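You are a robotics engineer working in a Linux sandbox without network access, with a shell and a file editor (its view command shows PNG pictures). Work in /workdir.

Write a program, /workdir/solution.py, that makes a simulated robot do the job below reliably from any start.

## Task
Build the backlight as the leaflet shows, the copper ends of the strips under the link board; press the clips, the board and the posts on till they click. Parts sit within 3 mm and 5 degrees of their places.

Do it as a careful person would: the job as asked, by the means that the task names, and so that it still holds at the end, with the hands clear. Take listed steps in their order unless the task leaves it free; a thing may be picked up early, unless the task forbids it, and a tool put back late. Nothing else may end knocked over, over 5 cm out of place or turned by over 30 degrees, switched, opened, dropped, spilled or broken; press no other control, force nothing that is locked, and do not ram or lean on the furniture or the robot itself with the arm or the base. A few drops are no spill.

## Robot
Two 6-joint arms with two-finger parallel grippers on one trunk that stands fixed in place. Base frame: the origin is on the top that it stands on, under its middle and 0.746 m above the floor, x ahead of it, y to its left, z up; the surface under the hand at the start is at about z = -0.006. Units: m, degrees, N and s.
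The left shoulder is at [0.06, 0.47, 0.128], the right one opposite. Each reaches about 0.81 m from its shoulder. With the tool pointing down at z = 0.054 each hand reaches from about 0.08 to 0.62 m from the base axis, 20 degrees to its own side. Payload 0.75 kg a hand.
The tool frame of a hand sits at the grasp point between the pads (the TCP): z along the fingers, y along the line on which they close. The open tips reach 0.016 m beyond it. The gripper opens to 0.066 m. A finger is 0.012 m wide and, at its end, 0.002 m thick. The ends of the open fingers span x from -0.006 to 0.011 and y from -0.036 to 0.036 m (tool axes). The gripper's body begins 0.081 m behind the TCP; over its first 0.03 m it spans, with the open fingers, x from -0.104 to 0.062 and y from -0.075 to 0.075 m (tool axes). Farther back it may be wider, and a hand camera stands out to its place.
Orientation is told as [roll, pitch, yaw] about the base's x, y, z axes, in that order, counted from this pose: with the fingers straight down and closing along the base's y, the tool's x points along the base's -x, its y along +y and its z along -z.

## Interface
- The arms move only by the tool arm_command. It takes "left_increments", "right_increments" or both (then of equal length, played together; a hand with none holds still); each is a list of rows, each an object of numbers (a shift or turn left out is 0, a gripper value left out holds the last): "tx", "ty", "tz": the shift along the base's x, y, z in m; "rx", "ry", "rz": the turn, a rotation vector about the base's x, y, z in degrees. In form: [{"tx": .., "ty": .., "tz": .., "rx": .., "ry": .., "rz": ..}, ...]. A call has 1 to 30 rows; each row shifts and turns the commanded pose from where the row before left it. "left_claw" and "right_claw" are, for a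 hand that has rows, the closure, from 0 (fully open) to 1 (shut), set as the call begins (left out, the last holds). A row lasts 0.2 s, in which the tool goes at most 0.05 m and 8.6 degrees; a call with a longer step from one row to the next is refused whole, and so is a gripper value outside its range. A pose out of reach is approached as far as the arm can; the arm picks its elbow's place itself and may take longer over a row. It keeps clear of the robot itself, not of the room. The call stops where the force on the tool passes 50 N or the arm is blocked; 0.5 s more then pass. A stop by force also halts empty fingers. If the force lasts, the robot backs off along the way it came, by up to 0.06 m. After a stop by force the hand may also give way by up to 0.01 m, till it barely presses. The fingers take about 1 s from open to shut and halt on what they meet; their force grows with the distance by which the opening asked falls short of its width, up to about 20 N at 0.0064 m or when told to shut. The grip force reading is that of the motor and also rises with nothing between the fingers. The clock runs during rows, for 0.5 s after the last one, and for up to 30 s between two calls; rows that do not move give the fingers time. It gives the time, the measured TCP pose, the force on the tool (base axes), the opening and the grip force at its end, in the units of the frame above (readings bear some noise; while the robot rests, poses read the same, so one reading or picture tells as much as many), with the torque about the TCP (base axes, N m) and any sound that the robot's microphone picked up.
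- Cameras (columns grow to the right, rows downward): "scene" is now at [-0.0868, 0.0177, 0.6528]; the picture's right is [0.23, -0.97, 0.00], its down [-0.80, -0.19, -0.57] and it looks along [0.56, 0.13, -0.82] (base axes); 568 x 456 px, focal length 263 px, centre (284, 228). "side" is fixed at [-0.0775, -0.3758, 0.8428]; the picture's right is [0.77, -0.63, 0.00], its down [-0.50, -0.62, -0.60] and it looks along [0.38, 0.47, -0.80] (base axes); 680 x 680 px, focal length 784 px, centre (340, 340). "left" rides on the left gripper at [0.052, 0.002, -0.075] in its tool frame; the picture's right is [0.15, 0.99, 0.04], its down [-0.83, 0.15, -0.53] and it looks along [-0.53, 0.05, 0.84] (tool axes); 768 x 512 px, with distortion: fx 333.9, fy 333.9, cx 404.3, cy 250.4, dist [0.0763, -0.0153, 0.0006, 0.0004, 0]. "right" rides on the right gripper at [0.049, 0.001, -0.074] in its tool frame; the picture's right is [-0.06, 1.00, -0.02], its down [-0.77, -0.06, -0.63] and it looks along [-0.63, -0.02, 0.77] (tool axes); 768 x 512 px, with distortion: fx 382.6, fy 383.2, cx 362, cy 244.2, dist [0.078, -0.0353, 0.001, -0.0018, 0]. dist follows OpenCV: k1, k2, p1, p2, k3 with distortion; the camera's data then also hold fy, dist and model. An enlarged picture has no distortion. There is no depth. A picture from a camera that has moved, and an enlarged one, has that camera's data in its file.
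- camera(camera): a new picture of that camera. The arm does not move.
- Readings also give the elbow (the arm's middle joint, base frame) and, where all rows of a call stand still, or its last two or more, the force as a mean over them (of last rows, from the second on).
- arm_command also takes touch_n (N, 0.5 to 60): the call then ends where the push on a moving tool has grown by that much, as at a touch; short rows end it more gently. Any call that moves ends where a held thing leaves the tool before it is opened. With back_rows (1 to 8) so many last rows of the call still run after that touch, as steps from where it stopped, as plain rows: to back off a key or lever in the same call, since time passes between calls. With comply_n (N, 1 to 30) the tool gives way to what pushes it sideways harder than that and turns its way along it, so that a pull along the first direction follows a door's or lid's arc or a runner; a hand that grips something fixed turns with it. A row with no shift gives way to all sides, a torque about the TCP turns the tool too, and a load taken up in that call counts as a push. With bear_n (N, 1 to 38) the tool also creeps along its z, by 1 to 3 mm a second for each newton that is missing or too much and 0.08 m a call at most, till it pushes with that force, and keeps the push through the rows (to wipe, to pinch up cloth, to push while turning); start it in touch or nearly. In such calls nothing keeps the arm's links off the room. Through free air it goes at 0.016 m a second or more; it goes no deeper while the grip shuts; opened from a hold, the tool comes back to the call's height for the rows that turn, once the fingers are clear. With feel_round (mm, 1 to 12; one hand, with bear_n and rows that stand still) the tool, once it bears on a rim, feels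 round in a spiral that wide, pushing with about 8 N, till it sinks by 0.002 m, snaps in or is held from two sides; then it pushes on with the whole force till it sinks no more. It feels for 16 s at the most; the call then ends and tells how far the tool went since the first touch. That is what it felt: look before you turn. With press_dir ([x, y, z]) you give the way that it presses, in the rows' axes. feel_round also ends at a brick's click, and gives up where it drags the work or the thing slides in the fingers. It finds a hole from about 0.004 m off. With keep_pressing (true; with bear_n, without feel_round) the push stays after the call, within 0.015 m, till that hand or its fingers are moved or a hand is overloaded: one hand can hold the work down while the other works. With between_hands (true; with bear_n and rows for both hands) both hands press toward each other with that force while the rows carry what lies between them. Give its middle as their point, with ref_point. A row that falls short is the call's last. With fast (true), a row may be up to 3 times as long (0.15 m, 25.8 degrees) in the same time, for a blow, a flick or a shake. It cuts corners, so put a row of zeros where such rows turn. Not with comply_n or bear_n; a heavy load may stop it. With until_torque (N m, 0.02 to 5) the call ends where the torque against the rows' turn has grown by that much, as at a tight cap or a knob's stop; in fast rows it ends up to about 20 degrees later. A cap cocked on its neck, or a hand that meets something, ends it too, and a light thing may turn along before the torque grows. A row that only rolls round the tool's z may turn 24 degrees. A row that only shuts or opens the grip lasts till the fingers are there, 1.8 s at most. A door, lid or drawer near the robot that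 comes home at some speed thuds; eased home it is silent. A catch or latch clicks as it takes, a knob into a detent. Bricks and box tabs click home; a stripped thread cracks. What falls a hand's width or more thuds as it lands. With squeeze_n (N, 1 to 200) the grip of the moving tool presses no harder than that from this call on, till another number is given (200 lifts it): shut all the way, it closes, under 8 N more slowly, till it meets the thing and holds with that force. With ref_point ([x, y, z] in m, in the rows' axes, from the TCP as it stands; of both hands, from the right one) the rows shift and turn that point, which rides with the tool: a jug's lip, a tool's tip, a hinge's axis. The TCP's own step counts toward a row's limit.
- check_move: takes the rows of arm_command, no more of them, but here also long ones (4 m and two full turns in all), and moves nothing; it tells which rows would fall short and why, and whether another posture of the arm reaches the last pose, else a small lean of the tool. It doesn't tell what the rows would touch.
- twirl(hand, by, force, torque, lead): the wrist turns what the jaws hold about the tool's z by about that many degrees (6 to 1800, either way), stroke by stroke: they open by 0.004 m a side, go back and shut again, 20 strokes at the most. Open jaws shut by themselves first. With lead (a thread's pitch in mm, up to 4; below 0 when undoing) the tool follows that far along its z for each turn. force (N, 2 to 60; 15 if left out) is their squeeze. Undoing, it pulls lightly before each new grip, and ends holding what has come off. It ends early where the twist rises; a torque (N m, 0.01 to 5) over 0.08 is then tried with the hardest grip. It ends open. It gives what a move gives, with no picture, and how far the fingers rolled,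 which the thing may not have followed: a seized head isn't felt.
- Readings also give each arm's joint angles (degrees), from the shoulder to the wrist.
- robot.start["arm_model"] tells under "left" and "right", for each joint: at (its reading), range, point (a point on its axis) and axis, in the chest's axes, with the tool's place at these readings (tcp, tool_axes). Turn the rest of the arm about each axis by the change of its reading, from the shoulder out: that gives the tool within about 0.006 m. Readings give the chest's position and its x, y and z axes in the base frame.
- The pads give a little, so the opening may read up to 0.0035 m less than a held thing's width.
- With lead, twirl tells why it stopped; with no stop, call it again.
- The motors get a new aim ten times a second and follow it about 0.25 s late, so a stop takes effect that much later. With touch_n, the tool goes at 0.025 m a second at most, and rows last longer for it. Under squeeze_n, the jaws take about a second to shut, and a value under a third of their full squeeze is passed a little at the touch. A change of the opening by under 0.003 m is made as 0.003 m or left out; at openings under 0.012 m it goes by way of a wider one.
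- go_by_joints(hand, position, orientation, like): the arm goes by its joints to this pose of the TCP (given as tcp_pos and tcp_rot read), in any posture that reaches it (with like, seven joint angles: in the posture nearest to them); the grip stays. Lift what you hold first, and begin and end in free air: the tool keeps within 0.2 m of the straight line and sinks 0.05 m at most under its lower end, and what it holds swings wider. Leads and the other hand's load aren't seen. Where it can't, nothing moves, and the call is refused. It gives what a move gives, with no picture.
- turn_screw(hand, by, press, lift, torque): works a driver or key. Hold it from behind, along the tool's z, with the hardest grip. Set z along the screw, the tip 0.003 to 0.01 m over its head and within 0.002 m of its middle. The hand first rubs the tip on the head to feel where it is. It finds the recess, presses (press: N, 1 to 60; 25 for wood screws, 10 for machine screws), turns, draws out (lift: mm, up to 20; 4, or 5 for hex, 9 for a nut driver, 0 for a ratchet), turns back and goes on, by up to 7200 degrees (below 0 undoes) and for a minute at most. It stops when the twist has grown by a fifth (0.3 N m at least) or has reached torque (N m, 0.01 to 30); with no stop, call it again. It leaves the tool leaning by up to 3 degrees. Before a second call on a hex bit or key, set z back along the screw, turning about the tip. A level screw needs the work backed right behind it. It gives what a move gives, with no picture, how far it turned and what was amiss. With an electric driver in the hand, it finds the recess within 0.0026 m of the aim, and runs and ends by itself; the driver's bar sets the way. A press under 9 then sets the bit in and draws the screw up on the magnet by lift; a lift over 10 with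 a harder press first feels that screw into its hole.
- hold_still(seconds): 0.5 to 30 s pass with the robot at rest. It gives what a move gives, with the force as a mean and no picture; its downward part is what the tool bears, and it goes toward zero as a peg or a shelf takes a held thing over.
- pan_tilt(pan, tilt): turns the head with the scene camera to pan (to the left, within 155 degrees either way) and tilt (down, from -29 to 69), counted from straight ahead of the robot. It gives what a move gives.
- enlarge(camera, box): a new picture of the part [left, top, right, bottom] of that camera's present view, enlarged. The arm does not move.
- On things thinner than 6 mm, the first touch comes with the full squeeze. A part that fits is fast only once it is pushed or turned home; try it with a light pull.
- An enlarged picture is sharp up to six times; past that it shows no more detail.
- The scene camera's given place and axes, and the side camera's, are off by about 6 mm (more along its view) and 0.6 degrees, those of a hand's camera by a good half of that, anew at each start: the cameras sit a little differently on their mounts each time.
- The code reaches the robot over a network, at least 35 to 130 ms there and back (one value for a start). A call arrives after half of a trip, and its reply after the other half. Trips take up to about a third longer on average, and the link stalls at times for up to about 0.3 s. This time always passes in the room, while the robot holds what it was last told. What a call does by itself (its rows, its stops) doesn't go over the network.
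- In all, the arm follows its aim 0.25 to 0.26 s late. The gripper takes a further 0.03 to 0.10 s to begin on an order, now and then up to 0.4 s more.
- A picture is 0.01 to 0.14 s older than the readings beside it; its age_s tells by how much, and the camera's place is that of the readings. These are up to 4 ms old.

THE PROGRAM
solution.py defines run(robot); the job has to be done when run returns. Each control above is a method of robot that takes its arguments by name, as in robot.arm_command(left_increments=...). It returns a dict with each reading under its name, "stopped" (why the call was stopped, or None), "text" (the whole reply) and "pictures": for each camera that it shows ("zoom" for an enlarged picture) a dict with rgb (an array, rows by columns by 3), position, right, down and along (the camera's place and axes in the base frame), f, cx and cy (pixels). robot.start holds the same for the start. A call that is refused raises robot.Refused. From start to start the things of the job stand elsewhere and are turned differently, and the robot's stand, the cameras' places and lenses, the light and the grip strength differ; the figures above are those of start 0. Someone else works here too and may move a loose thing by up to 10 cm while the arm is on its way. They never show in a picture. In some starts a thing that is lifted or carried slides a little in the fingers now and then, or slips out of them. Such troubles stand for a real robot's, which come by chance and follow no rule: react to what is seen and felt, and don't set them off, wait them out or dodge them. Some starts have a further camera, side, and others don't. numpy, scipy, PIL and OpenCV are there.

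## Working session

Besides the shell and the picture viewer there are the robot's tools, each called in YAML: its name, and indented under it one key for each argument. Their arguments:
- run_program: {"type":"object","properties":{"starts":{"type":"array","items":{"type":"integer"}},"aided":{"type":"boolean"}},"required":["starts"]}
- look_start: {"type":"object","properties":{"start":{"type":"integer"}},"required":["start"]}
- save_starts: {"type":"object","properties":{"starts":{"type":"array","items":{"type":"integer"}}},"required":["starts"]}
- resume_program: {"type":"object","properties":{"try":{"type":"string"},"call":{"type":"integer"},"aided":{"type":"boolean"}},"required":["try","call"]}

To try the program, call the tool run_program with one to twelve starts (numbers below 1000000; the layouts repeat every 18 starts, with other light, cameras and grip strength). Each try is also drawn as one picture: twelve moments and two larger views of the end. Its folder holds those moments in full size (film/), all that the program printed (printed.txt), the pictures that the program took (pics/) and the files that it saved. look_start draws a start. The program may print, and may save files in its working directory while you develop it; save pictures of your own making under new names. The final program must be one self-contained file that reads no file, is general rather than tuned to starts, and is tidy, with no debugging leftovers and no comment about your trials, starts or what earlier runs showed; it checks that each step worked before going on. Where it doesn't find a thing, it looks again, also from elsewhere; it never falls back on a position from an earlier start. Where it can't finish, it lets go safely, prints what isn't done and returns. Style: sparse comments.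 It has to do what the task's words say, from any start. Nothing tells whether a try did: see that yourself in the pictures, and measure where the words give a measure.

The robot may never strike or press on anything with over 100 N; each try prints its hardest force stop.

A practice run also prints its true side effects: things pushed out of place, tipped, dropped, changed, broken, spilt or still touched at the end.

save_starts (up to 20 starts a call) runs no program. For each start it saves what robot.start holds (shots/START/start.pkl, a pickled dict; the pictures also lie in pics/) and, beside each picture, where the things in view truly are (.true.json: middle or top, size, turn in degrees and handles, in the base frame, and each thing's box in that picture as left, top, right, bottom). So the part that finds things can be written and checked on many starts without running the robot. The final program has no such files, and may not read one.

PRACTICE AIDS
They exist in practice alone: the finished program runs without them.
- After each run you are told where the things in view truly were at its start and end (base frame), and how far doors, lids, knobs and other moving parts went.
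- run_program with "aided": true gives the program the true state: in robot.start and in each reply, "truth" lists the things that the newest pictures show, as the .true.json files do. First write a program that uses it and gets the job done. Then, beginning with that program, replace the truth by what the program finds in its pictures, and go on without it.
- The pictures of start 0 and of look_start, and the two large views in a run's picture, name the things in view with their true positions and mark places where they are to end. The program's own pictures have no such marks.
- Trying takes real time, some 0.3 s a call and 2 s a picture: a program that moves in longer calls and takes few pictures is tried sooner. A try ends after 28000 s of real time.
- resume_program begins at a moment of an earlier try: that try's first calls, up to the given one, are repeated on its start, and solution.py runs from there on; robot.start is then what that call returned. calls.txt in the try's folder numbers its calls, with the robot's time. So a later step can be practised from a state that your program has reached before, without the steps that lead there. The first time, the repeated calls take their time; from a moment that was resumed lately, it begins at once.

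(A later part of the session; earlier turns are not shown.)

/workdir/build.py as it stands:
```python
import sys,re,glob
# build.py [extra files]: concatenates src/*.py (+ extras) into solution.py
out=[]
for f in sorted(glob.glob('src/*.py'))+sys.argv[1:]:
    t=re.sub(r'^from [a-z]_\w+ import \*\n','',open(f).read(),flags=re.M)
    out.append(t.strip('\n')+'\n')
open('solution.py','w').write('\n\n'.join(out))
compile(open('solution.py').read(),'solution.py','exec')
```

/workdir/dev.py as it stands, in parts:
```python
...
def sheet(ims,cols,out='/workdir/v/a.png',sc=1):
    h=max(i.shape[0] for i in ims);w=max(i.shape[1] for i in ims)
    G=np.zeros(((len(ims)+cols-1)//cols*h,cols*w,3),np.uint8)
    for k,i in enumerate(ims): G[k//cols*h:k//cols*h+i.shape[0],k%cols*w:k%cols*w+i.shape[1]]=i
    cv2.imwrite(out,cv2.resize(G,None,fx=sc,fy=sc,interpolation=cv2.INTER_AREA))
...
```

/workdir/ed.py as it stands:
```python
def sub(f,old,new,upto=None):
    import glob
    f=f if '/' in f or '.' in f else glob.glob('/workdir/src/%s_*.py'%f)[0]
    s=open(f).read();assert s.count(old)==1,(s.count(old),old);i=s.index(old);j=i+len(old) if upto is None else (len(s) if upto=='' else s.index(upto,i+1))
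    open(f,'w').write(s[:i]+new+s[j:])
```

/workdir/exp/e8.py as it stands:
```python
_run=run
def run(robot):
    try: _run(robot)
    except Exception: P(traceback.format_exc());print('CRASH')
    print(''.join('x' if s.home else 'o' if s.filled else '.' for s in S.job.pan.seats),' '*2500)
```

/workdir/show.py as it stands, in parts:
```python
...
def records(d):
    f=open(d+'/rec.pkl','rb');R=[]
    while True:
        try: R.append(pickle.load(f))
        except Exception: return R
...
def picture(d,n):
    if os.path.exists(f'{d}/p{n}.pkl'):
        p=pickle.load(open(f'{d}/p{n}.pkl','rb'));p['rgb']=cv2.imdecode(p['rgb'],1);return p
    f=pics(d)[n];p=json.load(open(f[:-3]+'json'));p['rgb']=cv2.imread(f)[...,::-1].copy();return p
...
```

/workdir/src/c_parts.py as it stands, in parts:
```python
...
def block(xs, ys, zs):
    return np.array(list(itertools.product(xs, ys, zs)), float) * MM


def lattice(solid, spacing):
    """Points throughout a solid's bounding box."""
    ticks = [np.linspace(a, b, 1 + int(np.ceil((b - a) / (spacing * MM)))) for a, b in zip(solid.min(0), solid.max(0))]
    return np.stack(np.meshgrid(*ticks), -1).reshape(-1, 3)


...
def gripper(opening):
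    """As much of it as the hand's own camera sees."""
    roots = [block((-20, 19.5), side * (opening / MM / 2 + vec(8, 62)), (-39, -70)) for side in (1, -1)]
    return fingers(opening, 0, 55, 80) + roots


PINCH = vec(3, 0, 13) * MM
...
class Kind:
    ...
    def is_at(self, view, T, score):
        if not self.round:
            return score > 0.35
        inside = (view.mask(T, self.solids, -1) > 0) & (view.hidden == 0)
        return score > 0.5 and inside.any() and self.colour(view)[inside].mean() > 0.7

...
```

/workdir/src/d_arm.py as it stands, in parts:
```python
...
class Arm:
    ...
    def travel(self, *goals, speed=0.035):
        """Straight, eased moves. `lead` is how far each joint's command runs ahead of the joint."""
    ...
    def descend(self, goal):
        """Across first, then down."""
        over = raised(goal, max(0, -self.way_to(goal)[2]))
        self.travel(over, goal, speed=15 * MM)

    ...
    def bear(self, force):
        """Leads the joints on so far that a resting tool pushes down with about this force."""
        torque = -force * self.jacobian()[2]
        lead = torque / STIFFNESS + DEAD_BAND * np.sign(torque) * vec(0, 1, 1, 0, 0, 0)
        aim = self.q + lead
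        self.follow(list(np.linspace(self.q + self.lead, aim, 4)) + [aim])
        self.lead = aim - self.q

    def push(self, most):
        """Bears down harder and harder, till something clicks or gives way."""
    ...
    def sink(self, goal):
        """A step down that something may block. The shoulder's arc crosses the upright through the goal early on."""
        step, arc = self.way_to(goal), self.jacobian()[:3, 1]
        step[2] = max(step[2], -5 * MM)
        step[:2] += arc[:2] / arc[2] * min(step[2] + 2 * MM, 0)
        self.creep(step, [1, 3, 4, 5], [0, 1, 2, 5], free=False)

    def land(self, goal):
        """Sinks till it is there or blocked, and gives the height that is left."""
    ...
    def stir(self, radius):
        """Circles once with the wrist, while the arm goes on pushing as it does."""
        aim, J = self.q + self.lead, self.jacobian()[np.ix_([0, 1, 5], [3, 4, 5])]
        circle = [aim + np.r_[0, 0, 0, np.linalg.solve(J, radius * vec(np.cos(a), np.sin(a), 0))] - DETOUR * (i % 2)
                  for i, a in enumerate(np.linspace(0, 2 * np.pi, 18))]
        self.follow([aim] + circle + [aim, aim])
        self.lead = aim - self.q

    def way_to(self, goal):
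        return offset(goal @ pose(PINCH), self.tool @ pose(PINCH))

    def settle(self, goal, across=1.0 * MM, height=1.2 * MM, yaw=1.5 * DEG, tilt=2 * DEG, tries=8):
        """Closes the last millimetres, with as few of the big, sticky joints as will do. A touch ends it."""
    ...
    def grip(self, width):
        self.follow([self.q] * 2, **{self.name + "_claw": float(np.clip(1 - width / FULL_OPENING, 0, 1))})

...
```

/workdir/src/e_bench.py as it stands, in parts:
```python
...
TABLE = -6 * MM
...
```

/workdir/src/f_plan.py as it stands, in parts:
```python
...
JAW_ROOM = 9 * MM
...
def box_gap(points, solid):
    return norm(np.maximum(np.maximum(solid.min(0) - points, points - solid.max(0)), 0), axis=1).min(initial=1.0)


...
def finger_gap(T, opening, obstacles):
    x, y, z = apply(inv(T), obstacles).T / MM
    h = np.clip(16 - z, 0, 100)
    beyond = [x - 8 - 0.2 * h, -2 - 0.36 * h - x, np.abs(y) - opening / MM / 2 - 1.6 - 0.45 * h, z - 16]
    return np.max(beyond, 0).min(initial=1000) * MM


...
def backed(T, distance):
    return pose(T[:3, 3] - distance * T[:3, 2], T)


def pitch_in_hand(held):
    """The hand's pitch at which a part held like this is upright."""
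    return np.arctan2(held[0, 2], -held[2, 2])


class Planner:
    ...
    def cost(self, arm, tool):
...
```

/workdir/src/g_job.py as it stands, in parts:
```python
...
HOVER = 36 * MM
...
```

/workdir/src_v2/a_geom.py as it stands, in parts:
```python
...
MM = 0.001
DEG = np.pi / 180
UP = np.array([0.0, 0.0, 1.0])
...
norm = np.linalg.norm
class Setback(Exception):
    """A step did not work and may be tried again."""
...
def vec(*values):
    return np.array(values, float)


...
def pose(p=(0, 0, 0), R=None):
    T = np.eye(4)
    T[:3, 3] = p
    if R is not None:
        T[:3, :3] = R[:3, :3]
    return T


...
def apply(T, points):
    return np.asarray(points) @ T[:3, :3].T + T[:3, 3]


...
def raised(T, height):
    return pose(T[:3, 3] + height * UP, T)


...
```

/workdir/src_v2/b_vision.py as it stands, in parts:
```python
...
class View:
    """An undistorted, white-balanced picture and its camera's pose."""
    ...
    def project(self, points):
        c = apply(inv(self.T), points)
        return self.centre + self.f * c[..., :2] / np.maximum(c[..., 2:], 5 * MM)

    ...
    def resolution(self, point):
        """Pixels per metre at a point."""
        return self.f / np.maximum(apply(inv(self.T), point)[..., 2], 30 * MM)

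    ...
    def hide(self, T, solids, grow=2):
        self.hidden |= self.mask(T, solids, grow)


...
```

```bash
cd /workdir && cat sb.py g.sh show.py dev.py t15.py t7.py t3.py; ls runs | tail -30; ls shots
```

```text
# sb.py RUN [starts]: outcome and setbacks
import sys,glob,re,itertools
for d in sorted(glob.glob(f'runs/{int(sys.argv[1]):03d}_start*'),key=lambda d:int(d.split('start')[1])):
    s=d.split('start')[1]
    if sys.argv[2:] and s not in sys.argv[2:]: continue
    L=open(d+'/log.txt').read().split('\n')
    print('==',s,'L%d'%(int(s)%18),' '.join(open(d+'/printed.txt').read().split())[:150])
    S=[(l.split()[1],re.sub(r"\(the readings.*|\['.*",'',l.split('SETBACK')[1]).strip()[:110]+'@'+''.join(re.findall(r"'(\w+)'\]",l))) for l in L if 'SETBACK' in l]
    for k,g in itertools.groupby(S,key=lambda x:x[1]): print('   ',','.join(x[0] for x in g),k)
    for l in L:
        if 'heard' in l and 'snap' not in l: print('    ',l[:100])
awk -v a=$3 -v b=$4 '$2>=a && $2<=b' runs/$(printf %03d $1)_start$2/log.txt | grep -v "TEXT\|marks\|outline survey\|vantage\|bare" | cut -c1-${5:-150}
# show.py RUN START n1 n2 ... [c=cols] [s=scale] [raw]: pictures of these calls with overlays -> v/a.png
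from dev import *
import json,os
def records(d):
    f=open(d+'/rec.pkl','rb');R=[]
    while True:
        try: R.append(pickle.load(f))
        except Exception: return R
def pics(d):
    ns=[int(l.split()[0]) for l in open(d+'/calls.txt') if 'enlarge' in l]
    fs=sorted(glob.glob(d+'/pics/*_zoom.png'),key=lambda f:int(os.path.basename(f).split('_')[0]))
    return dict(zip(ns,fs))
def picture(d,n):
    if os.path.exists(f'{d}/p{n}.pkl'):
        p=pickle.load(open(f'{d}/p{n}.pkl','rb'));p['rgb']=cv2.imdecode(p['rgb'],1);return p
    f=pics(d)[n];p=json.load(open(f[:-3]+'json'));p['rgb']=cv2.imread(f)[...,::-1].copy();return p
def rundir(run,start): return f'/workdir/runs/{int(run):03d}_start{start}'
if __name__=='__main__':
    d=rundir(*sys.argv[1:3]);R=records(d);opt=dict(a.split('=') for a in sys.argv[3:] if '=' in a);ims=[]
    have=sorted({r['n'] for r in R if r['what'] in('look','scene')});ns=[]
    for a in sys.argv[3:]:
        if a[0].isdigit(): lo,hi=(a.split('-')*2)[:2] if '-' in a else (a,a);ns+=[n for n in have if int(lo)<=n<=int(hi)]
    for n in ns:
        p=picture(d,n);im=p['rgb'][...,::-1].copy()
        for r in [r for r in R if r['n']==n and 'raw' not in sys.argv]:
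            if r['what'] in('look','scene'):
                v=View(p,r['cam']);pan=Pan(r['scale'],r['pan'])
                for s,f in zip(pan.seats,r['filled']): s.filled=f
                for u in v.project(apply(pan.T,pan.marks)): cv2.drawMarker(im,tuple(int(x) for x in np.clip(u,-9999,9999)),(255,0,0),0,7)
                if r['what']=='look': draw(im,v,r['tool'],[Look(fingers(r['w'],0,25),'dark',0)],(0,200,0))
            if r['what']=='outline' and r['kind']!='x':
                k=[k for k in make_kinds(r['scale']) if k.name==r['kind']][0];v=View(p,r['cam'])
                draw(im,v,r['T0'],k.looks,(255,150,0));draw(im,v,r['T'],k.looks)
        cv2.putText(im,str(n),(5,25),0,.9,(0,0,255),2);ims.append(im)
    sheet(ims,int(opt.get('c',min(len(ims),2))),sc=float(opt.get('s',1)))
import sys,pickle,time,glob,importlib
sys.path.insert(0,'/workdir/src')
for f in sorted(glob.glob('/workdir/src/*.py')): globals().update({k:v for k,v in vars(importlib.import_module(f.split('/')[-1][:-3])).items() if not k.startswith('__')})
np.set_printoptions(linewidth=200,formatter={'float':lambda x:'%5.1f'%x})
def draw(im,v,T,looks,col=(0,0,255),k=1):
    for l in looks:
        p,n=outline(v,T,l,3/k,False)
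        for u in v.project(apply(T,p)):
            x,y=np.round((u+.5)*k-.5).astype(int)
            if 0<=x<im.shape[1] and 0<=y<im.shape[0]: im[y,x]=col
def sheet(ims,cols,out='/workdir/v/a.png',sc=1):
    h=max(i.shape[0] for i in ims);w=max(i.shape[1] for i in ims)
    G=np.zeros(((len(ims)+cols-1)//cols*h,cols*w,3),np.uint8)
    for k,i in enumerate(ims): G[k//cols*h:k//cols*h+i.shape[0],k%cols*w:k%cols*w+i.shape[1]]=i
    cv2.imwrite(out,cv2.resize(G,None,fx=sc,fy=sc,interpolation=cv2.INTER_AREA))
class Fake:
    def __init__(s,start,pics): s.start=pickle.load(open(f'/workdir/shots/{start}/start.pkl','rb'));s.pics=pics
    def enlarge(s,**k): return dict(pictures=dict(zoom=s.pics.pop(0)))
def surveyed(s,run=9):
    D=pickle.load(open(f'/workdir/runs/{run:03d}_start{s}/log.pkl','rb'));P=[e['pic'] for e in D['log'][:5]]
    r=Fake(s,[P[i] for i in(4,4,1,2,4,3)]);arms=[Arm(r,'left'),Arm(r,'right')];B=Bench(r,arms);B.wide=View(P[0])
    B.find_pan(True);B.survey();return B,arms,D
# tray geometry: crossbars
from show import *
ims=[]
for s in (18,20,23,25,26,28):
    d=rundir(12,s);R=[r for r in records(d) if r['what']=='scene' and 'survey' in r['where']]
    r=R[-1];p=picture(d,r['n']);v=View(p,r['cam']);sc=r['scale']
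    X,Y=np.meshgrid(np.arange(.52,.16,-.001),np.arange(.58,.2,-.001),indexing='ij');uv=v.project(np.dstack([X,Y,0*X+TABLE+.012])).astype(np.float32)
    ims.append(cv2.remap(p['rgb'][...,::-1].copy(),uv[...,0],uv[...,1],1))
    r=R[-4];p=picture(d,r['n']);f=Fake(s%18,[p]);B=Bench(f,[Arm(f,'left'),Arm(f,'right')]);B.wide=v;B.lift=r['lift'];B.pan=Pan(sc,r['pan']);B.find_furniture()
    for t in B.trays:
        print(s,'%.2f'%sc,t.mean(0),norm(t-np.roll(t,1,0),axis=1)[:2]/sc)
        cv2.polylines(ims[-1],[np.int32(np.c_[580-t[:,1],520-t[:,0]])],True,(0,0,255))
sheet(ims,3,sc=1.2)
from dev import *
for s in map(int,sys.argv[1:]):
    t0=time.time();B,arms,D=surveyed(s);o=['survey %.0fs'%(time.time()-t0)];t0=time.time()
    for k in B.pan.kinds:
        for p in B.of_kind(k):
            w=k.name[0]+str(posture(p.T))+('!' if B.in_pan(p.middle) else '')+':'
            for n in range(9):
                c,m=Planner(B,p).first_step()
                if m is None: w+='X';break
                if m.action=='take': w+='%s%d'%(m.arm.name[0].upper(),c);m.arm.load=p;m.arm.held=inv(m.tool)@m.T
                else: m.arm.load=None
                p.T=m.T
                if m.action=='fit': m.seat.filled=True;break
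            for a in arms: a.load=None
            B.loose.remove(p);o.append(w)
    print(s,'%.0fs'%(time.time()-t0),*o)
from dev import *
ims=[]
for s in range(9):
    t0=time.time();B,arms,D=surveyed(s)
    o=[]
    for p in sorted(B.loose,key=lambda p:p.kind.name):
        c=apply(p.T,(p.kind.corners.min(0)+p.kind.corners.max(0))/2)
        t=min([t for t in D['truth'] if t['name'].endswith(p.kind.name)],key=lambda t:norm(c-t['centre']))
        bad=norm(c-t['centre'])>.02 or round(t['tilt']/90)!=posture(p.T)
        o.append('%s%d%s'%(p.kind.name[0],p.score*100,'!%d!%d'%(posture(p.T),norm(c-t['centre'])*1e3) if bad else ''))
    print(s,'%.1fs'%(time.time()-t0),len(o),*o,len(B.obstacles()))
    v=View(D['log'][1]['pic']);im=D['log'][1]['pic']['rgb'][...,::-1].copy()
    for u in v.project(B.obstacles()).astype(int):
        if 0<=u[0]<568 and 0<=u[1]<456: im[u[1],u[0]]=(0,0,255)
    ims.append(im[:340])
sheet(ims,3,sc=.85)
008_start2
009_start0
009_start1
009_start2
009_start3
009_start4
009_start5
009_start6
009_start7
009_start8
010_start2
010_start3
011_start1
011_start2
011_start3
011_start4
011_start5
011_start7
012_start18
012_start19
012_start20
012_start21
012_start22
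012_start23
012_start24
012_start25
012_start26
012_start27
012_start28
012_start29
0
1
10
11
12
13
14
15
16
17
18
19
2
3
4
5
6
7
8
9
```

View /workdir/start0/pics/000_side.png

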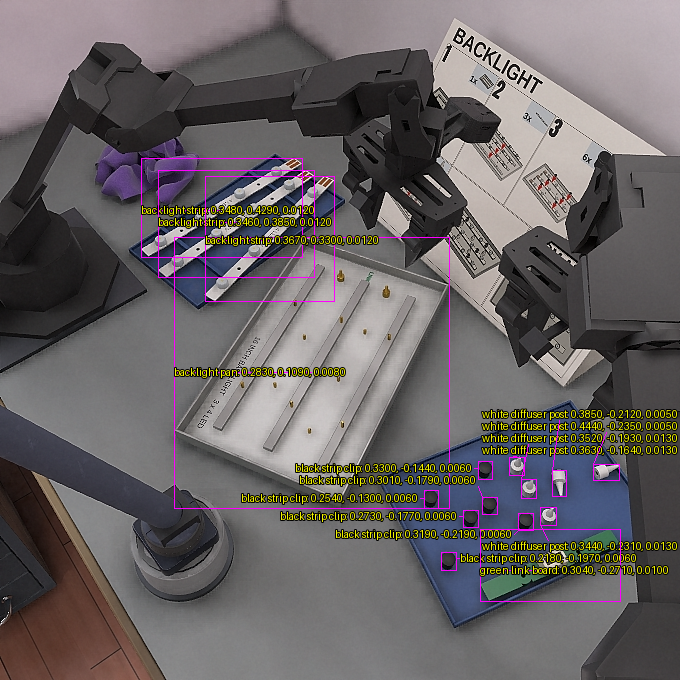

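```bash
cd /workdir && cp -r src src_v3 && python3 sb.py 12; cat fits.py
```

```text
== 18 L0 xxxxxxxxxxxxxxx
    205 stopped in row 1 (right hand): the force on the tool passed its limit at 50 N@bear
    256 the clip does not click@secure
    613,639,668,694,720 the post does not click@secure
== 19 L1 Not fitted: 1 x board, 5 x post, because the board does not click. xxxxxxxxxo.....
    334,347,361,403 the fingers cannot get at the board@take
    482,501,523,545 the board does not click@secure
== 20 L2 xxxxxxxxxxxxxxx
== 21 L3 Not fitted: 1 x post, because stopped in row 12 (left hand): the force on the tool passed its limit at 56 N (the readings are from after the stop); th
    485,498 the fingers cannot get at the post@take
    545 stopped in row 26 (left hand): the force on the tool passed its limit at 59 N@travel
    558 the fingers cannot get at the post@take
    566 stopped in row 29 (left hand): the force on the tool passed its limit at 54 N@travel
    575,584,593,602 the post is not where it was seen@inspect
    610 stopped in row 12 (left hand): the force on the tool passed its limit at 56 N@travel
== 22 L4 Not fitted: 1 x board, 5 x post, because the board does not click. xxxxxxxxxo.....
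    490,509,529,548,569,590,610,630 the board does not click@secure
== 23 L5 Not fitted: 1 x post, because the post is not where it was seen. xxxxxxxxxx.xxxx
    429,438 the post is not where it was seen@inspect
    575 stopped in row 4 (right hand): the force on the tool passed its limit at 50 N@bear
    648 the post is not where it was seen@inspect
    656 stopped in row 11 (left hand): the force on the tool passed its limit at 59 N@travel
    665 the post is not where it was seen@inspect
    673 stopped in row 12 (left hand): the force on the tool passed its limit at 50 N@travel
    681 stopped in row 11 (left hand): the force on the tool passed its limit at 51 N@travel
    690,699,708 the post is not where it was seen@inspect
== 24 L6 xxxxxxxxxxxxxxx
    620 the post is not where it was seen@inspect
== 25 L7 Not fitted: 1 x board, 5 x post, because the board does not click. xxxxxxxxxo.....
    197 the fingers cannot get at the clip@take
    438,455,476 the board does not click@secure
    505 stopped in row 4 (left hand): the force on the tool passed its limit at 50 N@bear
    531,548,565,591 the board does not click@secure
== 26 L8 Not fitted: 4 x clip, 1 x board, 5 x post, because the clip is not where it was seen. xxx...xx.......
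    171,180,189,198,232,241,250,259,268,277,286,295 the clip is not where it was seen@inspect
== 27 L9 xxxxxxxxxxxxxxx
    39,45 the pan is not where it was@sight
    609 the post does not click@secure
== 28 L10 Not fitted: 1 x post, because the fingers cannot get at the post. xxxxxxxxxxxx.xx
    11,50,56 the pan is not where it was@sight
    141,150,159,223,233 the clip is not where it was seen@inspect
    531,681 the fingers cannot get at the post@take
    690 the post is not where it was seen@inspect
    696,701,706,711,716 no hand can bring a post to its seat@choose
    728 the fingers cannot get at the post@take
== 29 L11 xxxxxxxxxxxxxxx
    137,173 the clip is not where it was seen@inspect
    311 the fingers cannot get at the clip@take
    320 the clip is not where it was seen@inspect
# fits.py RUN starts: one line per fit: heights after each sink/stir/bear
import sys,re
for s in sys.argv[2:]:
    print('==',s);o=None
    for l in open(f'runs/{int(sys.argv[1]):03d}_start{s}/log.txt'):
        w=l.split()
        if len(w)<3: continue
        if w[2]=='STEP' and w[5] in('fit','secure'): o=[w[1],w[3],w[6][0],'p'+w[w.index('pitch')+1]]
        elif o is None: continue
        elif w[2] in('sink','stir','bear'):
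            a=re.findall(r'\[([^\]]*)\]',l);z=a[0].split()[2]
            o.append({'sink':'','stir':'@'}.get(w[2],'')+z+('(%.0f)'%float(a[2].split()[2]) if w[2]=='bear' else ''))
        elif 'heard' in l: o.append('<'+l.split('heard: ')[1].strip("']\n")+'>')
        elif w[2] in('engaged','seated'): o.append(w[2][0]+w[3][0])
        elif w[2] in('FITTED','SETBACK'):
            if len(o)>4: print(*o[:34],w[2][:3])
            o=None
```

```bash
cd /workdir && python3 fits.py 12 18 27 | cut -c1-210
```

```text
== 18
59 strip l p-1 6.4 2.0 0.2 eT 0.1(8) 0.2(-0) FIT
73 strip - p0 sT FIT
83 strip l p0 7.5 2.7 0.1 eT 0.1(6) 0.1(0) FIT
102 strip - p0 sT FIT
112 strip l p0 7.2 2.5 0.2 eT 0.2(6) 0.2(-1) FIT
125 strip - p0 sT FIT
136 clip r p0 6.1 0.8 eT 0.7(8) 0.6(12) 0.6(16) 0.4(22) -0.4(23) -0.2(0) FIT
152 clip - p0 sT 1.6 1.6 1.5(4) 1.5(9) 1.4(15) 1.4(18) 1.1(24) <snap> 0.5(31) 0.4(0) FIT
179 clip r p0 7.1 6.6 @3.5 1.8 1.1 eT 0.9(4) 0.7(12) 0.6(14) 0.6(21) -1.4(25) SET
212 clip r p0 5.0 4.3 @2.2 -0.6 eT -1.2(4) -1.2(10) -1.2(18) -1.2(20) -1.1(26) 2.9(-0) FIT
239 clip - p0 sT 4.9 SET
263 clip - p0 sT 2.1 2.1 2.0(7) 2.0(12) 1.9(15) 1.8(21) 1.7(25) <snap', 'stops so far: 1, the hardest at 50 N> 0.8(30) 1.0(2) FIT
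290 clip r p16 4.2 1.2 eT 1.0(9) 1.0(12) 1.0(15) 0.9(20) -0.9(24) -1.0(2) FIT
318 clip - p0 sT 1.6 1.6 1.6(10) 1.5(13) 1.4(17) 1.4(22) <snap', 'stops so far: 1, the hardest at 50 N> 0.4(25) 0.5(2) FIT
362 clip l p0 4.9 0.4 eT 0.0(3) -0.4(10) -0.7(14) -0.9(17) -1.4(22) -0.4(1) FIT
383 clip - p0 sT 1.5 1.5(7) 1.4(10) 1.3(16) 1.2(19) 1.1(24) <snap', 'stops so far: 1, the hardest at 50 N> 0.2(24) 0.5(0) FIT
424 clip l p0 7.5 4.8 2.8 2.1 eT 1.8(7) 1.7(11) 1.3(16) 1.2(18) 1.1(23) 1.7(0) FIT
442 clip - p0 sT 1.5 1.5 1.4(5) 1.2(13) 1.4(14) 1.3(20) <snap', 'stops so far: 1, the hardest at 50 N> 0.1(23) 0.4(2) FIT
472 clip l p14 5.8 2.2 0.3 eT 0.2(6) -0.2(12) -0.5(16) -0.9(20) -1.1(27) -0.6(2) FIT
490 clip - p0 sT 2.3 2.3 2.3(6) 2.2(10) 2.1(16) 1.9(20) 1.9(22) <snap', 'stops so far: 1, the hardest at 50 N> 0.8(27) 1.1(-0) FIT
535 board l p0 9.0 5.5 2.2 2.1 eT 2.1(5) 1.7(10) <snap', 'stops so far: 1, the hardest at 50 N> 0.4(15) 0.6(1) FIT
572 post r p0 3.9 1.2 eT 1.1(9) 1.1(13) 1.1(16) 1.0(20) -4.2(21) -4.2(3) FIT
591 post - p0 sT 3.7 3.5(8) 3.2(12) 3.1(16) 3.0(20) 2.8(24) 2.5(28) 2.5(36) 2.3(39) 2.3(44) 3.3(1) SET
620 post - p0 sT 3.9 3.5(8) 3.2(10) 3.1(14) 2.6(18) 2.1(21) 1.6(30) 1.5(37) 1.4(38) 3.0(2) SET
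645 post - p0 sT 3.6 3.5(8) 3.3(13) 3.2(15) 2.3(18) 2.1(27) 2.0(29) 1.9(32) 1.7(42) 1.6(44) 3.3(1) SET
674 post - p0 sT 3.6 3.4(10) 3.3(11) 3.1(16) 2.5(22) 2.3(26) 2.1(29) 2.0(33) 1.9(42) 1.9(43) 3.8(2) SET
700 post - p0 sT 3.3 3.3(5) 3.0(10) 3.0(16) 2.6(19) 2.0(21) 1.8(27) 1.6(35) 1.6(36) 1.4(41) 2.8(1) SET
726 post - p0 sT 3.7 3.4 3.4(10) 3.1(12) 3.0(17) 2.7(19) 2.0(25) 1.7(31) 1.6(37) 1.5(40) <snap', 'stops so far: 1, the hardest at 50 N> 1.0(40) 1.7(4) FIT
760 post r p16 6.6 4.5 2.2 2.2 eT 1.8(9) 1.7(12) 1.7(15) 1.7(20) -0.2(21) 0.4(-1) FIT
780 post - p0 sT 3.8 3.3(8) 3.3(12) 3.1(17) 2.9(23) <snap', 'stops so far: 1, the hardest at 50 N> 1.8(24) 1.9(3) FIT
819 post l p0 6.0 1.1 eT 0.6(5) 0.2(12) 0.0(16) -1.7(20) -1.7(25) -1.4(2) FIT
836 post - p0 sT 3.5 3.3(8) 3.1(10) 2.8(18) 2.6(20) <snap', 'stops so far: 1, the hardest at 50 N> 1.5(23) 1.8(1) FIT
875 post l p0 7.0 3.7 0.9 eT 0.8(9) 0.7(13) 0.6(15) 0.6(18) -0.6(21) -0.1(2) FIT
893 post - p0 sT 3.8 3.8(6) 3.5(10) 3.3(15) 3.0(19) 2.7(25) <snap', 'stops so far: 1, the hardest at 50 N> 1.9(30) 3.1(-1) FIT
931 post l p0 5.1 1.3 eT 1.1(7) 1.0(12) 0.9(16) 0.9(20) 0.1(23) 0.5(3) FIT
947 post - p0 sT 3.1 2.9 2.9(8) 2.8(11) 2.6(14) 2.5(18) 2.4(26) <snap', 'stops so far: 1, the hardest at 50 N> 1.3(28) 1.9(3) FIT
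== 27
59 strip l p1 9.3 6.4 3.7 -0.5 eT -0.6(9) -0.4(0) FIT
77 strip - p0 sT FIT
87 strip l p1 6.3 1.8 0.3 eT 0.2(8) 0.3(4) FIT
102 strip - p0 sT FIT
124 strip l p0 5.2 0.9 eT -0.9(4) -0.9(-2) FIT
143 strip - p0 sT FIT
153 clip r p0 5.4 1.6 eT 1.5(9) 1.5(16) 1.4(19) 0.8(22) <snap> -4.4(22) -4.4(6) FIT
178 clip r p16 4.4 2.1 0.5 eT 0.4(9) 0.3(11) 0.3(14) 0.2(18) 0.1(23) 0.4(0) FIT
204 clip - p0 sT 2.5 2.2(7) 2.0(14) 2.2(19) 2.0(21) <snap> 0.9(24) 1.5(-2) FIT
245 clip l p0 4.4 1.3 eT 1.2(8) 1.1(13) 1.0(19) 0.9(22) 0.5(25) 1.2(4) FIT
265 clip - p0 sT 1.1 0.4(5) 0.2(10) -0.0(16) -0.1(20) -0.1(24) <snap> -1.2(27) -0.7(-0) FIT
307 clip l p0 6.1 2.0 0.6 eT 0.5(9) 0.4(11) 0.3(16) 0.1(20) <snap> -1.1(22) -0.9(3) FIT
352 clip l p0 5.7 0.4 eT 0.3(9) 0.2(15) 0.1(17) -0.0(22) -0.8(23) -0.3(3) FIT
369 clip - p0 sT 1.9 1.9 1.8(7) 1.7(10) 1.7(15) 1.6(19) 1.1(22) <snap> -0.1(28) 0.9(1) FIT
408 clip l p0 6.9 4.8 1.3 eT 0.1(9) 0.0(11) -0.1(17) -0.3(19) -5.0(24) -4.6(3) FIT
433 clip - p0 sT 0.9 0.9(6) 0.8(11) 0.6(16) 0.5(20) 0.3(28) <snap> -0.3(33) 0.2(-1) FIT
475 board l p0 7.4 3.4 1.7 eT 1.7(8) 1.6(14) 1.4(17) <snap> 0.3(18) 0.5(1) FIT
518 post l p0 5.6 3.0 1.6 1.0 eT 0.6(7) 0.5(10) 0.4(15) 0.3(19) -1.2(20) -0.8(3) FIT
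540 post - p0 sT 2.4 2.2 2.1(5) 1.9(11) 1.7(17) 1.6(20) 1.3(25) <snap> 0.4(26) 1.9(-0) FIT
568 post r p15 6.7 5.3 4.5 @3.1 2.3 eT 2.2(8) 2.2(11) 2.1(13) 1.9(18) -0.3(21) -0.1(2) FIT
597 post - p0 sT 4.3 SET
615 post - p0 sT 2.7 2.1 1.8(7) 1.6(14) 1.5(16) 1.2(22) 1.0(26) <snap> 0.1(30) 0.7(3) FIT
662 post l p0 6.1 1.9 0.6 eT 0.6(7) 0.4(13) 0.4(16) 0.2(21) -0.8(22) -0.2(1) FIT
679 post - p0 sT 2.4 2.4 2.2(9) 2.2(10) 1.8(16) 1.8(22) <snap> 0.5(26) 1.0(2) FIT
723 post l p0 5.4 1.5 eT 1.2(8) 0.9(14) 0.7(16) 0.4(20) -0.3(22) 0.6(4) FIT
746 post - p0 sT 2.7 2.6 2.5(6) 2.0(12) 1.8(17) 1.6(22) 1.5(24) <snap> 0.3(26) 1.6(-1) FIT
786 post l p0 6.2 0.9 eT -1.4(3) -1.9(13) -1.7(16) -2.8(18) -3.3(22) -3.0(4) FIT
806 post - p0 sT 2.6 2.2 2.0(10) 1.7(14) 1.5(15) 1.3(19) 1.1(25) <snap> -0.0(27) 0.5(2) FIT
```

```bash
cd /workdir && cat > /tmp/p.py <<'EOF'
from ed import sub
sub('c','crown=(28, 9)','crown=23')
sub('c','stroke=9, crown=(0, 0))','stroke=9, crown=0)')
sub('c','crown=(0, 14.8)','crown=14.8')
sub('c','crown=(8.6, 11.4)','crown=11.4')
sub('c',"`crown` the fingertips' gap and height for pressing.","`crown` the height at which it is pressed.")
sub('f','self.kind.crown[1] * UP','self.kind.crown * UP')
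sub('d','''        for force in range(8, most, 5):
''','''        for force in range(8, most + 1, 5):
            if self.clicks or norm(self.force) > 40 or norm(self.way_to(start)[:3]) > 3 * MM:
                break
            self.bear(force)
            if force > 30 and not self.clicks and norm(self.force) < 40:
                self.stir(2.5 * MM)
''',upto='        self.bear(0)')
sub('d','''        height = -self.way_to(goal)[2]
''','''        heights = [np.inf, -self.way_to(goal)[2]]
        for _ in range(7):
            self.sink(raised(goal, -1.5 * MM))
            heights.append(-self.way_to(goal)[2])
            if heights[-1] < 1.5 * MM or self.touches or heights[-3] - heights[-1] < 1.5 * MM:
                break
        return heights[-1]

''',upto='    def stir')
sub('g','arm.push(24 if seat.pins else 0)','arm.push(13 if seat.pins else 0)')
sub('g','''            arm.grip(kind.crown[0] + JAW_ROOM)
''','''            arm.grip(2 * JAW_ROOM)
            arm.descend(raised(pan @ place, 9 * MM))
            arm.settle(raised(pan @ place, 4.5 * MM), across=0.7 * MM, yaw=4 * DEG, tilt=1.5 * DEG)
            arm.grip(0)
            if arm.land(pan @ place) < 6 * MM:
                arm.push(38)
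''',upto='        seat.home = arm.clicks > 0 or')
# bench
sub('e','TABLE = -6 * MM\n','TABLE = -6 * MM\nWORK_AREA = block((50, 600), (-520, 620), (-20, 60))\n')
sub('e','self.trays, self.leaflet, self.loose, self.misses = [], [], [], []','self.trays, self.leaflet, self.loose, self.misses, self.phantoms = [], [], [], [], []')
sub('e','''        self.stands = [solid + TABLE * UP for solid in mast]
''','''        self.stands = [solid + TABLE * UP for solid in mast]
        self.walls = [lattice(block(*sides, (0, 400)), 50) for sides in (
            ((0, 720), [-740]), ((0, 720), [740]), ([720], (-740, 740)))]
''')
sub('e','''        self.furniture = np.vstack(points + self.leaflet)
''','''        for tray in self.trays:
            points += crossbars(tray * MM)
        self.furniture = np.vstack(points + self.leaflet + self.walls)
''')
sub('e','''class Bench:
''','''def crossbars(tray):
    """Points on the two bars that the long tray has for the strips."""
    across, along = sorted((tray[1] - tray[0], tray[2] - tray[1]), key=norm)
    places = (-0.31, -0.29, 0.29, 0.31) if norm(along) > 1.52 * norm(across) else ()
    return [fence(tray.mean(0) + place * along + np.outer((-0.5, 0.5), across), TABLE + 13 * MM) for place in places]


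class Bench:
''')
sub('e','''        """How often a hand has reached for something there in vain."""
''','''        """How often a close look there has shown nothing."""
        return sum(norm(point - part.middle) < 12 * MM for point in self.phantoms)

''',upto='    def survey')
sub('e','if kind.is_at(view, T, score):','if kind.is_at(view, T, score) and box_gap(T[None, :3, 3], WORK_AREA) == 0:')
sub('f','''def box_gap(points, solid):
''','',upto='def body_gap')
sub('c','''def fence(corners''','''def box_gap(points, solid):
    return norm(np.maximum(np.maximum(solid.min(0) - points, points - solid.max(0)), 0), axis=1).min(initial=1.0)


def fence(corners''')
sub('f','''    return pose(apply(T, kind.handle) - R @ PINCH, R)
''','''    """Fingers that come at the board from the side keep to the connector's top, clear of the plate."""
    shift = 5.5 * MM * (slant(T, R) / (90 * DEG)) ** 1.5 * (kind.name == "board")
    return pose(apply(T, kind.handle + shift * UP) - R @ PINCH, R)
''')
sub('f','def hand_on(','''def slant(T, R):
    return np.arccos(np.clip(-T[:3, 2] @ R[:3, 2], -1, 1))


def hand_on(''')
sub('f','''            for arm in self.bench.arms:
                yield self.cost(arm, tool) + 4''','''            for arm in self.bench.arms if self.kind.round or slant(T, tool) < 96 * DEG else ():
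                yield self.cost(arm, tool) + 4''')
sub('f','slant = abs(pitch_in_hand(held))','pitch = abs(pitch_in_hand(held))')
sub('f','spins if slant < 25','spins if pitch < 25')
sub('f','10 * slant + 1','10 * pitch + 1')
sub('f','max(5 - jaws, 0) + 2 * max(-jaws, 0)','max(5 - jaws, 0) + 2 * max(2 - jaws, 0)')
sub('g','''        if not kind.is_at(view, T, score):
''','''        if not kind.is_at(view, T, score):
            self.bench.phantoms.append(part.middle)
''')
sub('g','''        arm.travel(backed(tool, HOVER), backed(tool, 13 * MM), speed=10 * MM)
''','''        if not self.straddle(arm, part, tool):
            arm.travel(backed(arm.tool, 25 * MM), speed=10 * MM)
''',upto='            raise Setback(f"the fingers cannot get')
sub('g','''    def take(self''','''    def straddle(self, arm, part, tool):
        """Lowers the open fingers round a part. Where one lands on something, the hand edges away from that."""
        arm.travel(backed(tool, HOVER), backed(tool, 13 * MM), speed=10 * MM)
        arm.settle(backed(tool, 13 * MM), across=1.5 * MM, height=3 * MM, tilt=1.5 * DEG)
        obstacles = self.bench.obstacles(part)
        side = max((1, -1), key=lambda y: finger_gap(tool @ pose((0, y * 10 * MM, 4 * MM)), arm.width, obstacles))
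        for shift in vec(0, 3, 6.5, 10) * MM * side:
            goal = tool @ pose((0, shift, 0))
            if shift:
                arm.settle(raised(goal, 1.5 * MM - arm.way_to(goal)[2]), height=1 * MM, tilt=3 * DEG, tries=3)
            arm.settle(goal, across=1.2 * MM, height=1 * MM, yaw=1 * DEG, tilt=3 * DEG, tries=5)
            if norm(arm.way_to(goal)[:2]) < 3 * MM and -arm.way_to(goal)[2] < 2.5 * MM + abs(shift) / 5:
                return True
        return False

    def take(self''')
EOF
python3 -c "exec(open('/tmp/p.py').read())" && python3 build.py exp/log.py exp/e8.py && echo ok
```

```text
ok
```

```bash
cd /workdir && cat > insp.py <<'EOF'
# cases(runs): logged inspect views -> (name, picture, cam, tool, w, scale, kind name, posture, failed)
from show import *
import re
def cases(*runs):
    out=[]
    for run in runs:
        for d in sorted(glob.glob(f'/workdir/runs/{run:03d}_start*')):
            L=[l.split() for l in open(d+'/log.txt')];steps=[(int(w[1]),w[3],int(w[4])) for w in L if len(w)>5 and w[2]=='STEP' and w[5]=='take']
            fails={int(w[1]) for w in L if 'SETBACK' in w and 'seen' in w}
            for r in records(d):
                if r['what']=='look' and 'inspect' in r['where']:
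                    _,k,po=[s for s in steps if s[0]<r['n']][-1]
                    out.append(dict(r,d=d,name='%d/%s/%d'%(run,d.split('start')[1],r['n']),kind=k,posture=po,failed=r['n'] in fails))
    return out
def view(c):
    p=picture(c['d'],c['n']);v=View(p,c['cam']);v.hide(c['tool'],gripper(c['w']),round(0.5*MM*v.resolution(c['tool'][:3,3])));return v,p['rgb'][...,::-1].copy()
if __name__=='__main__':
    C=[c for c in cases(*map(int,sys.argv[1:])) if c['kind'] in('clip','post')];print(len(C))
    ims=[];last=None
    for c in C:
        if c['failed'] and abs(c['tool'][1,3])<.65 and (last is None or norm(last-c['tool'])>.02):
            last=c['tool'];v,im=view(c);cv2.putText(im,c['name']+c['kind'],(5,45),0,1.5,(0,0,255),3)
            cv2.drawMarker(im,tuple(v.project(apply(c['tool'],PINCH+HOVER*UP)).astype(int)),(0,255,0),0,30,2);ims.append(im)
    sheet(ims,4,sc=.4)
EOF
python3 insp.py 12
```

```text
209
```

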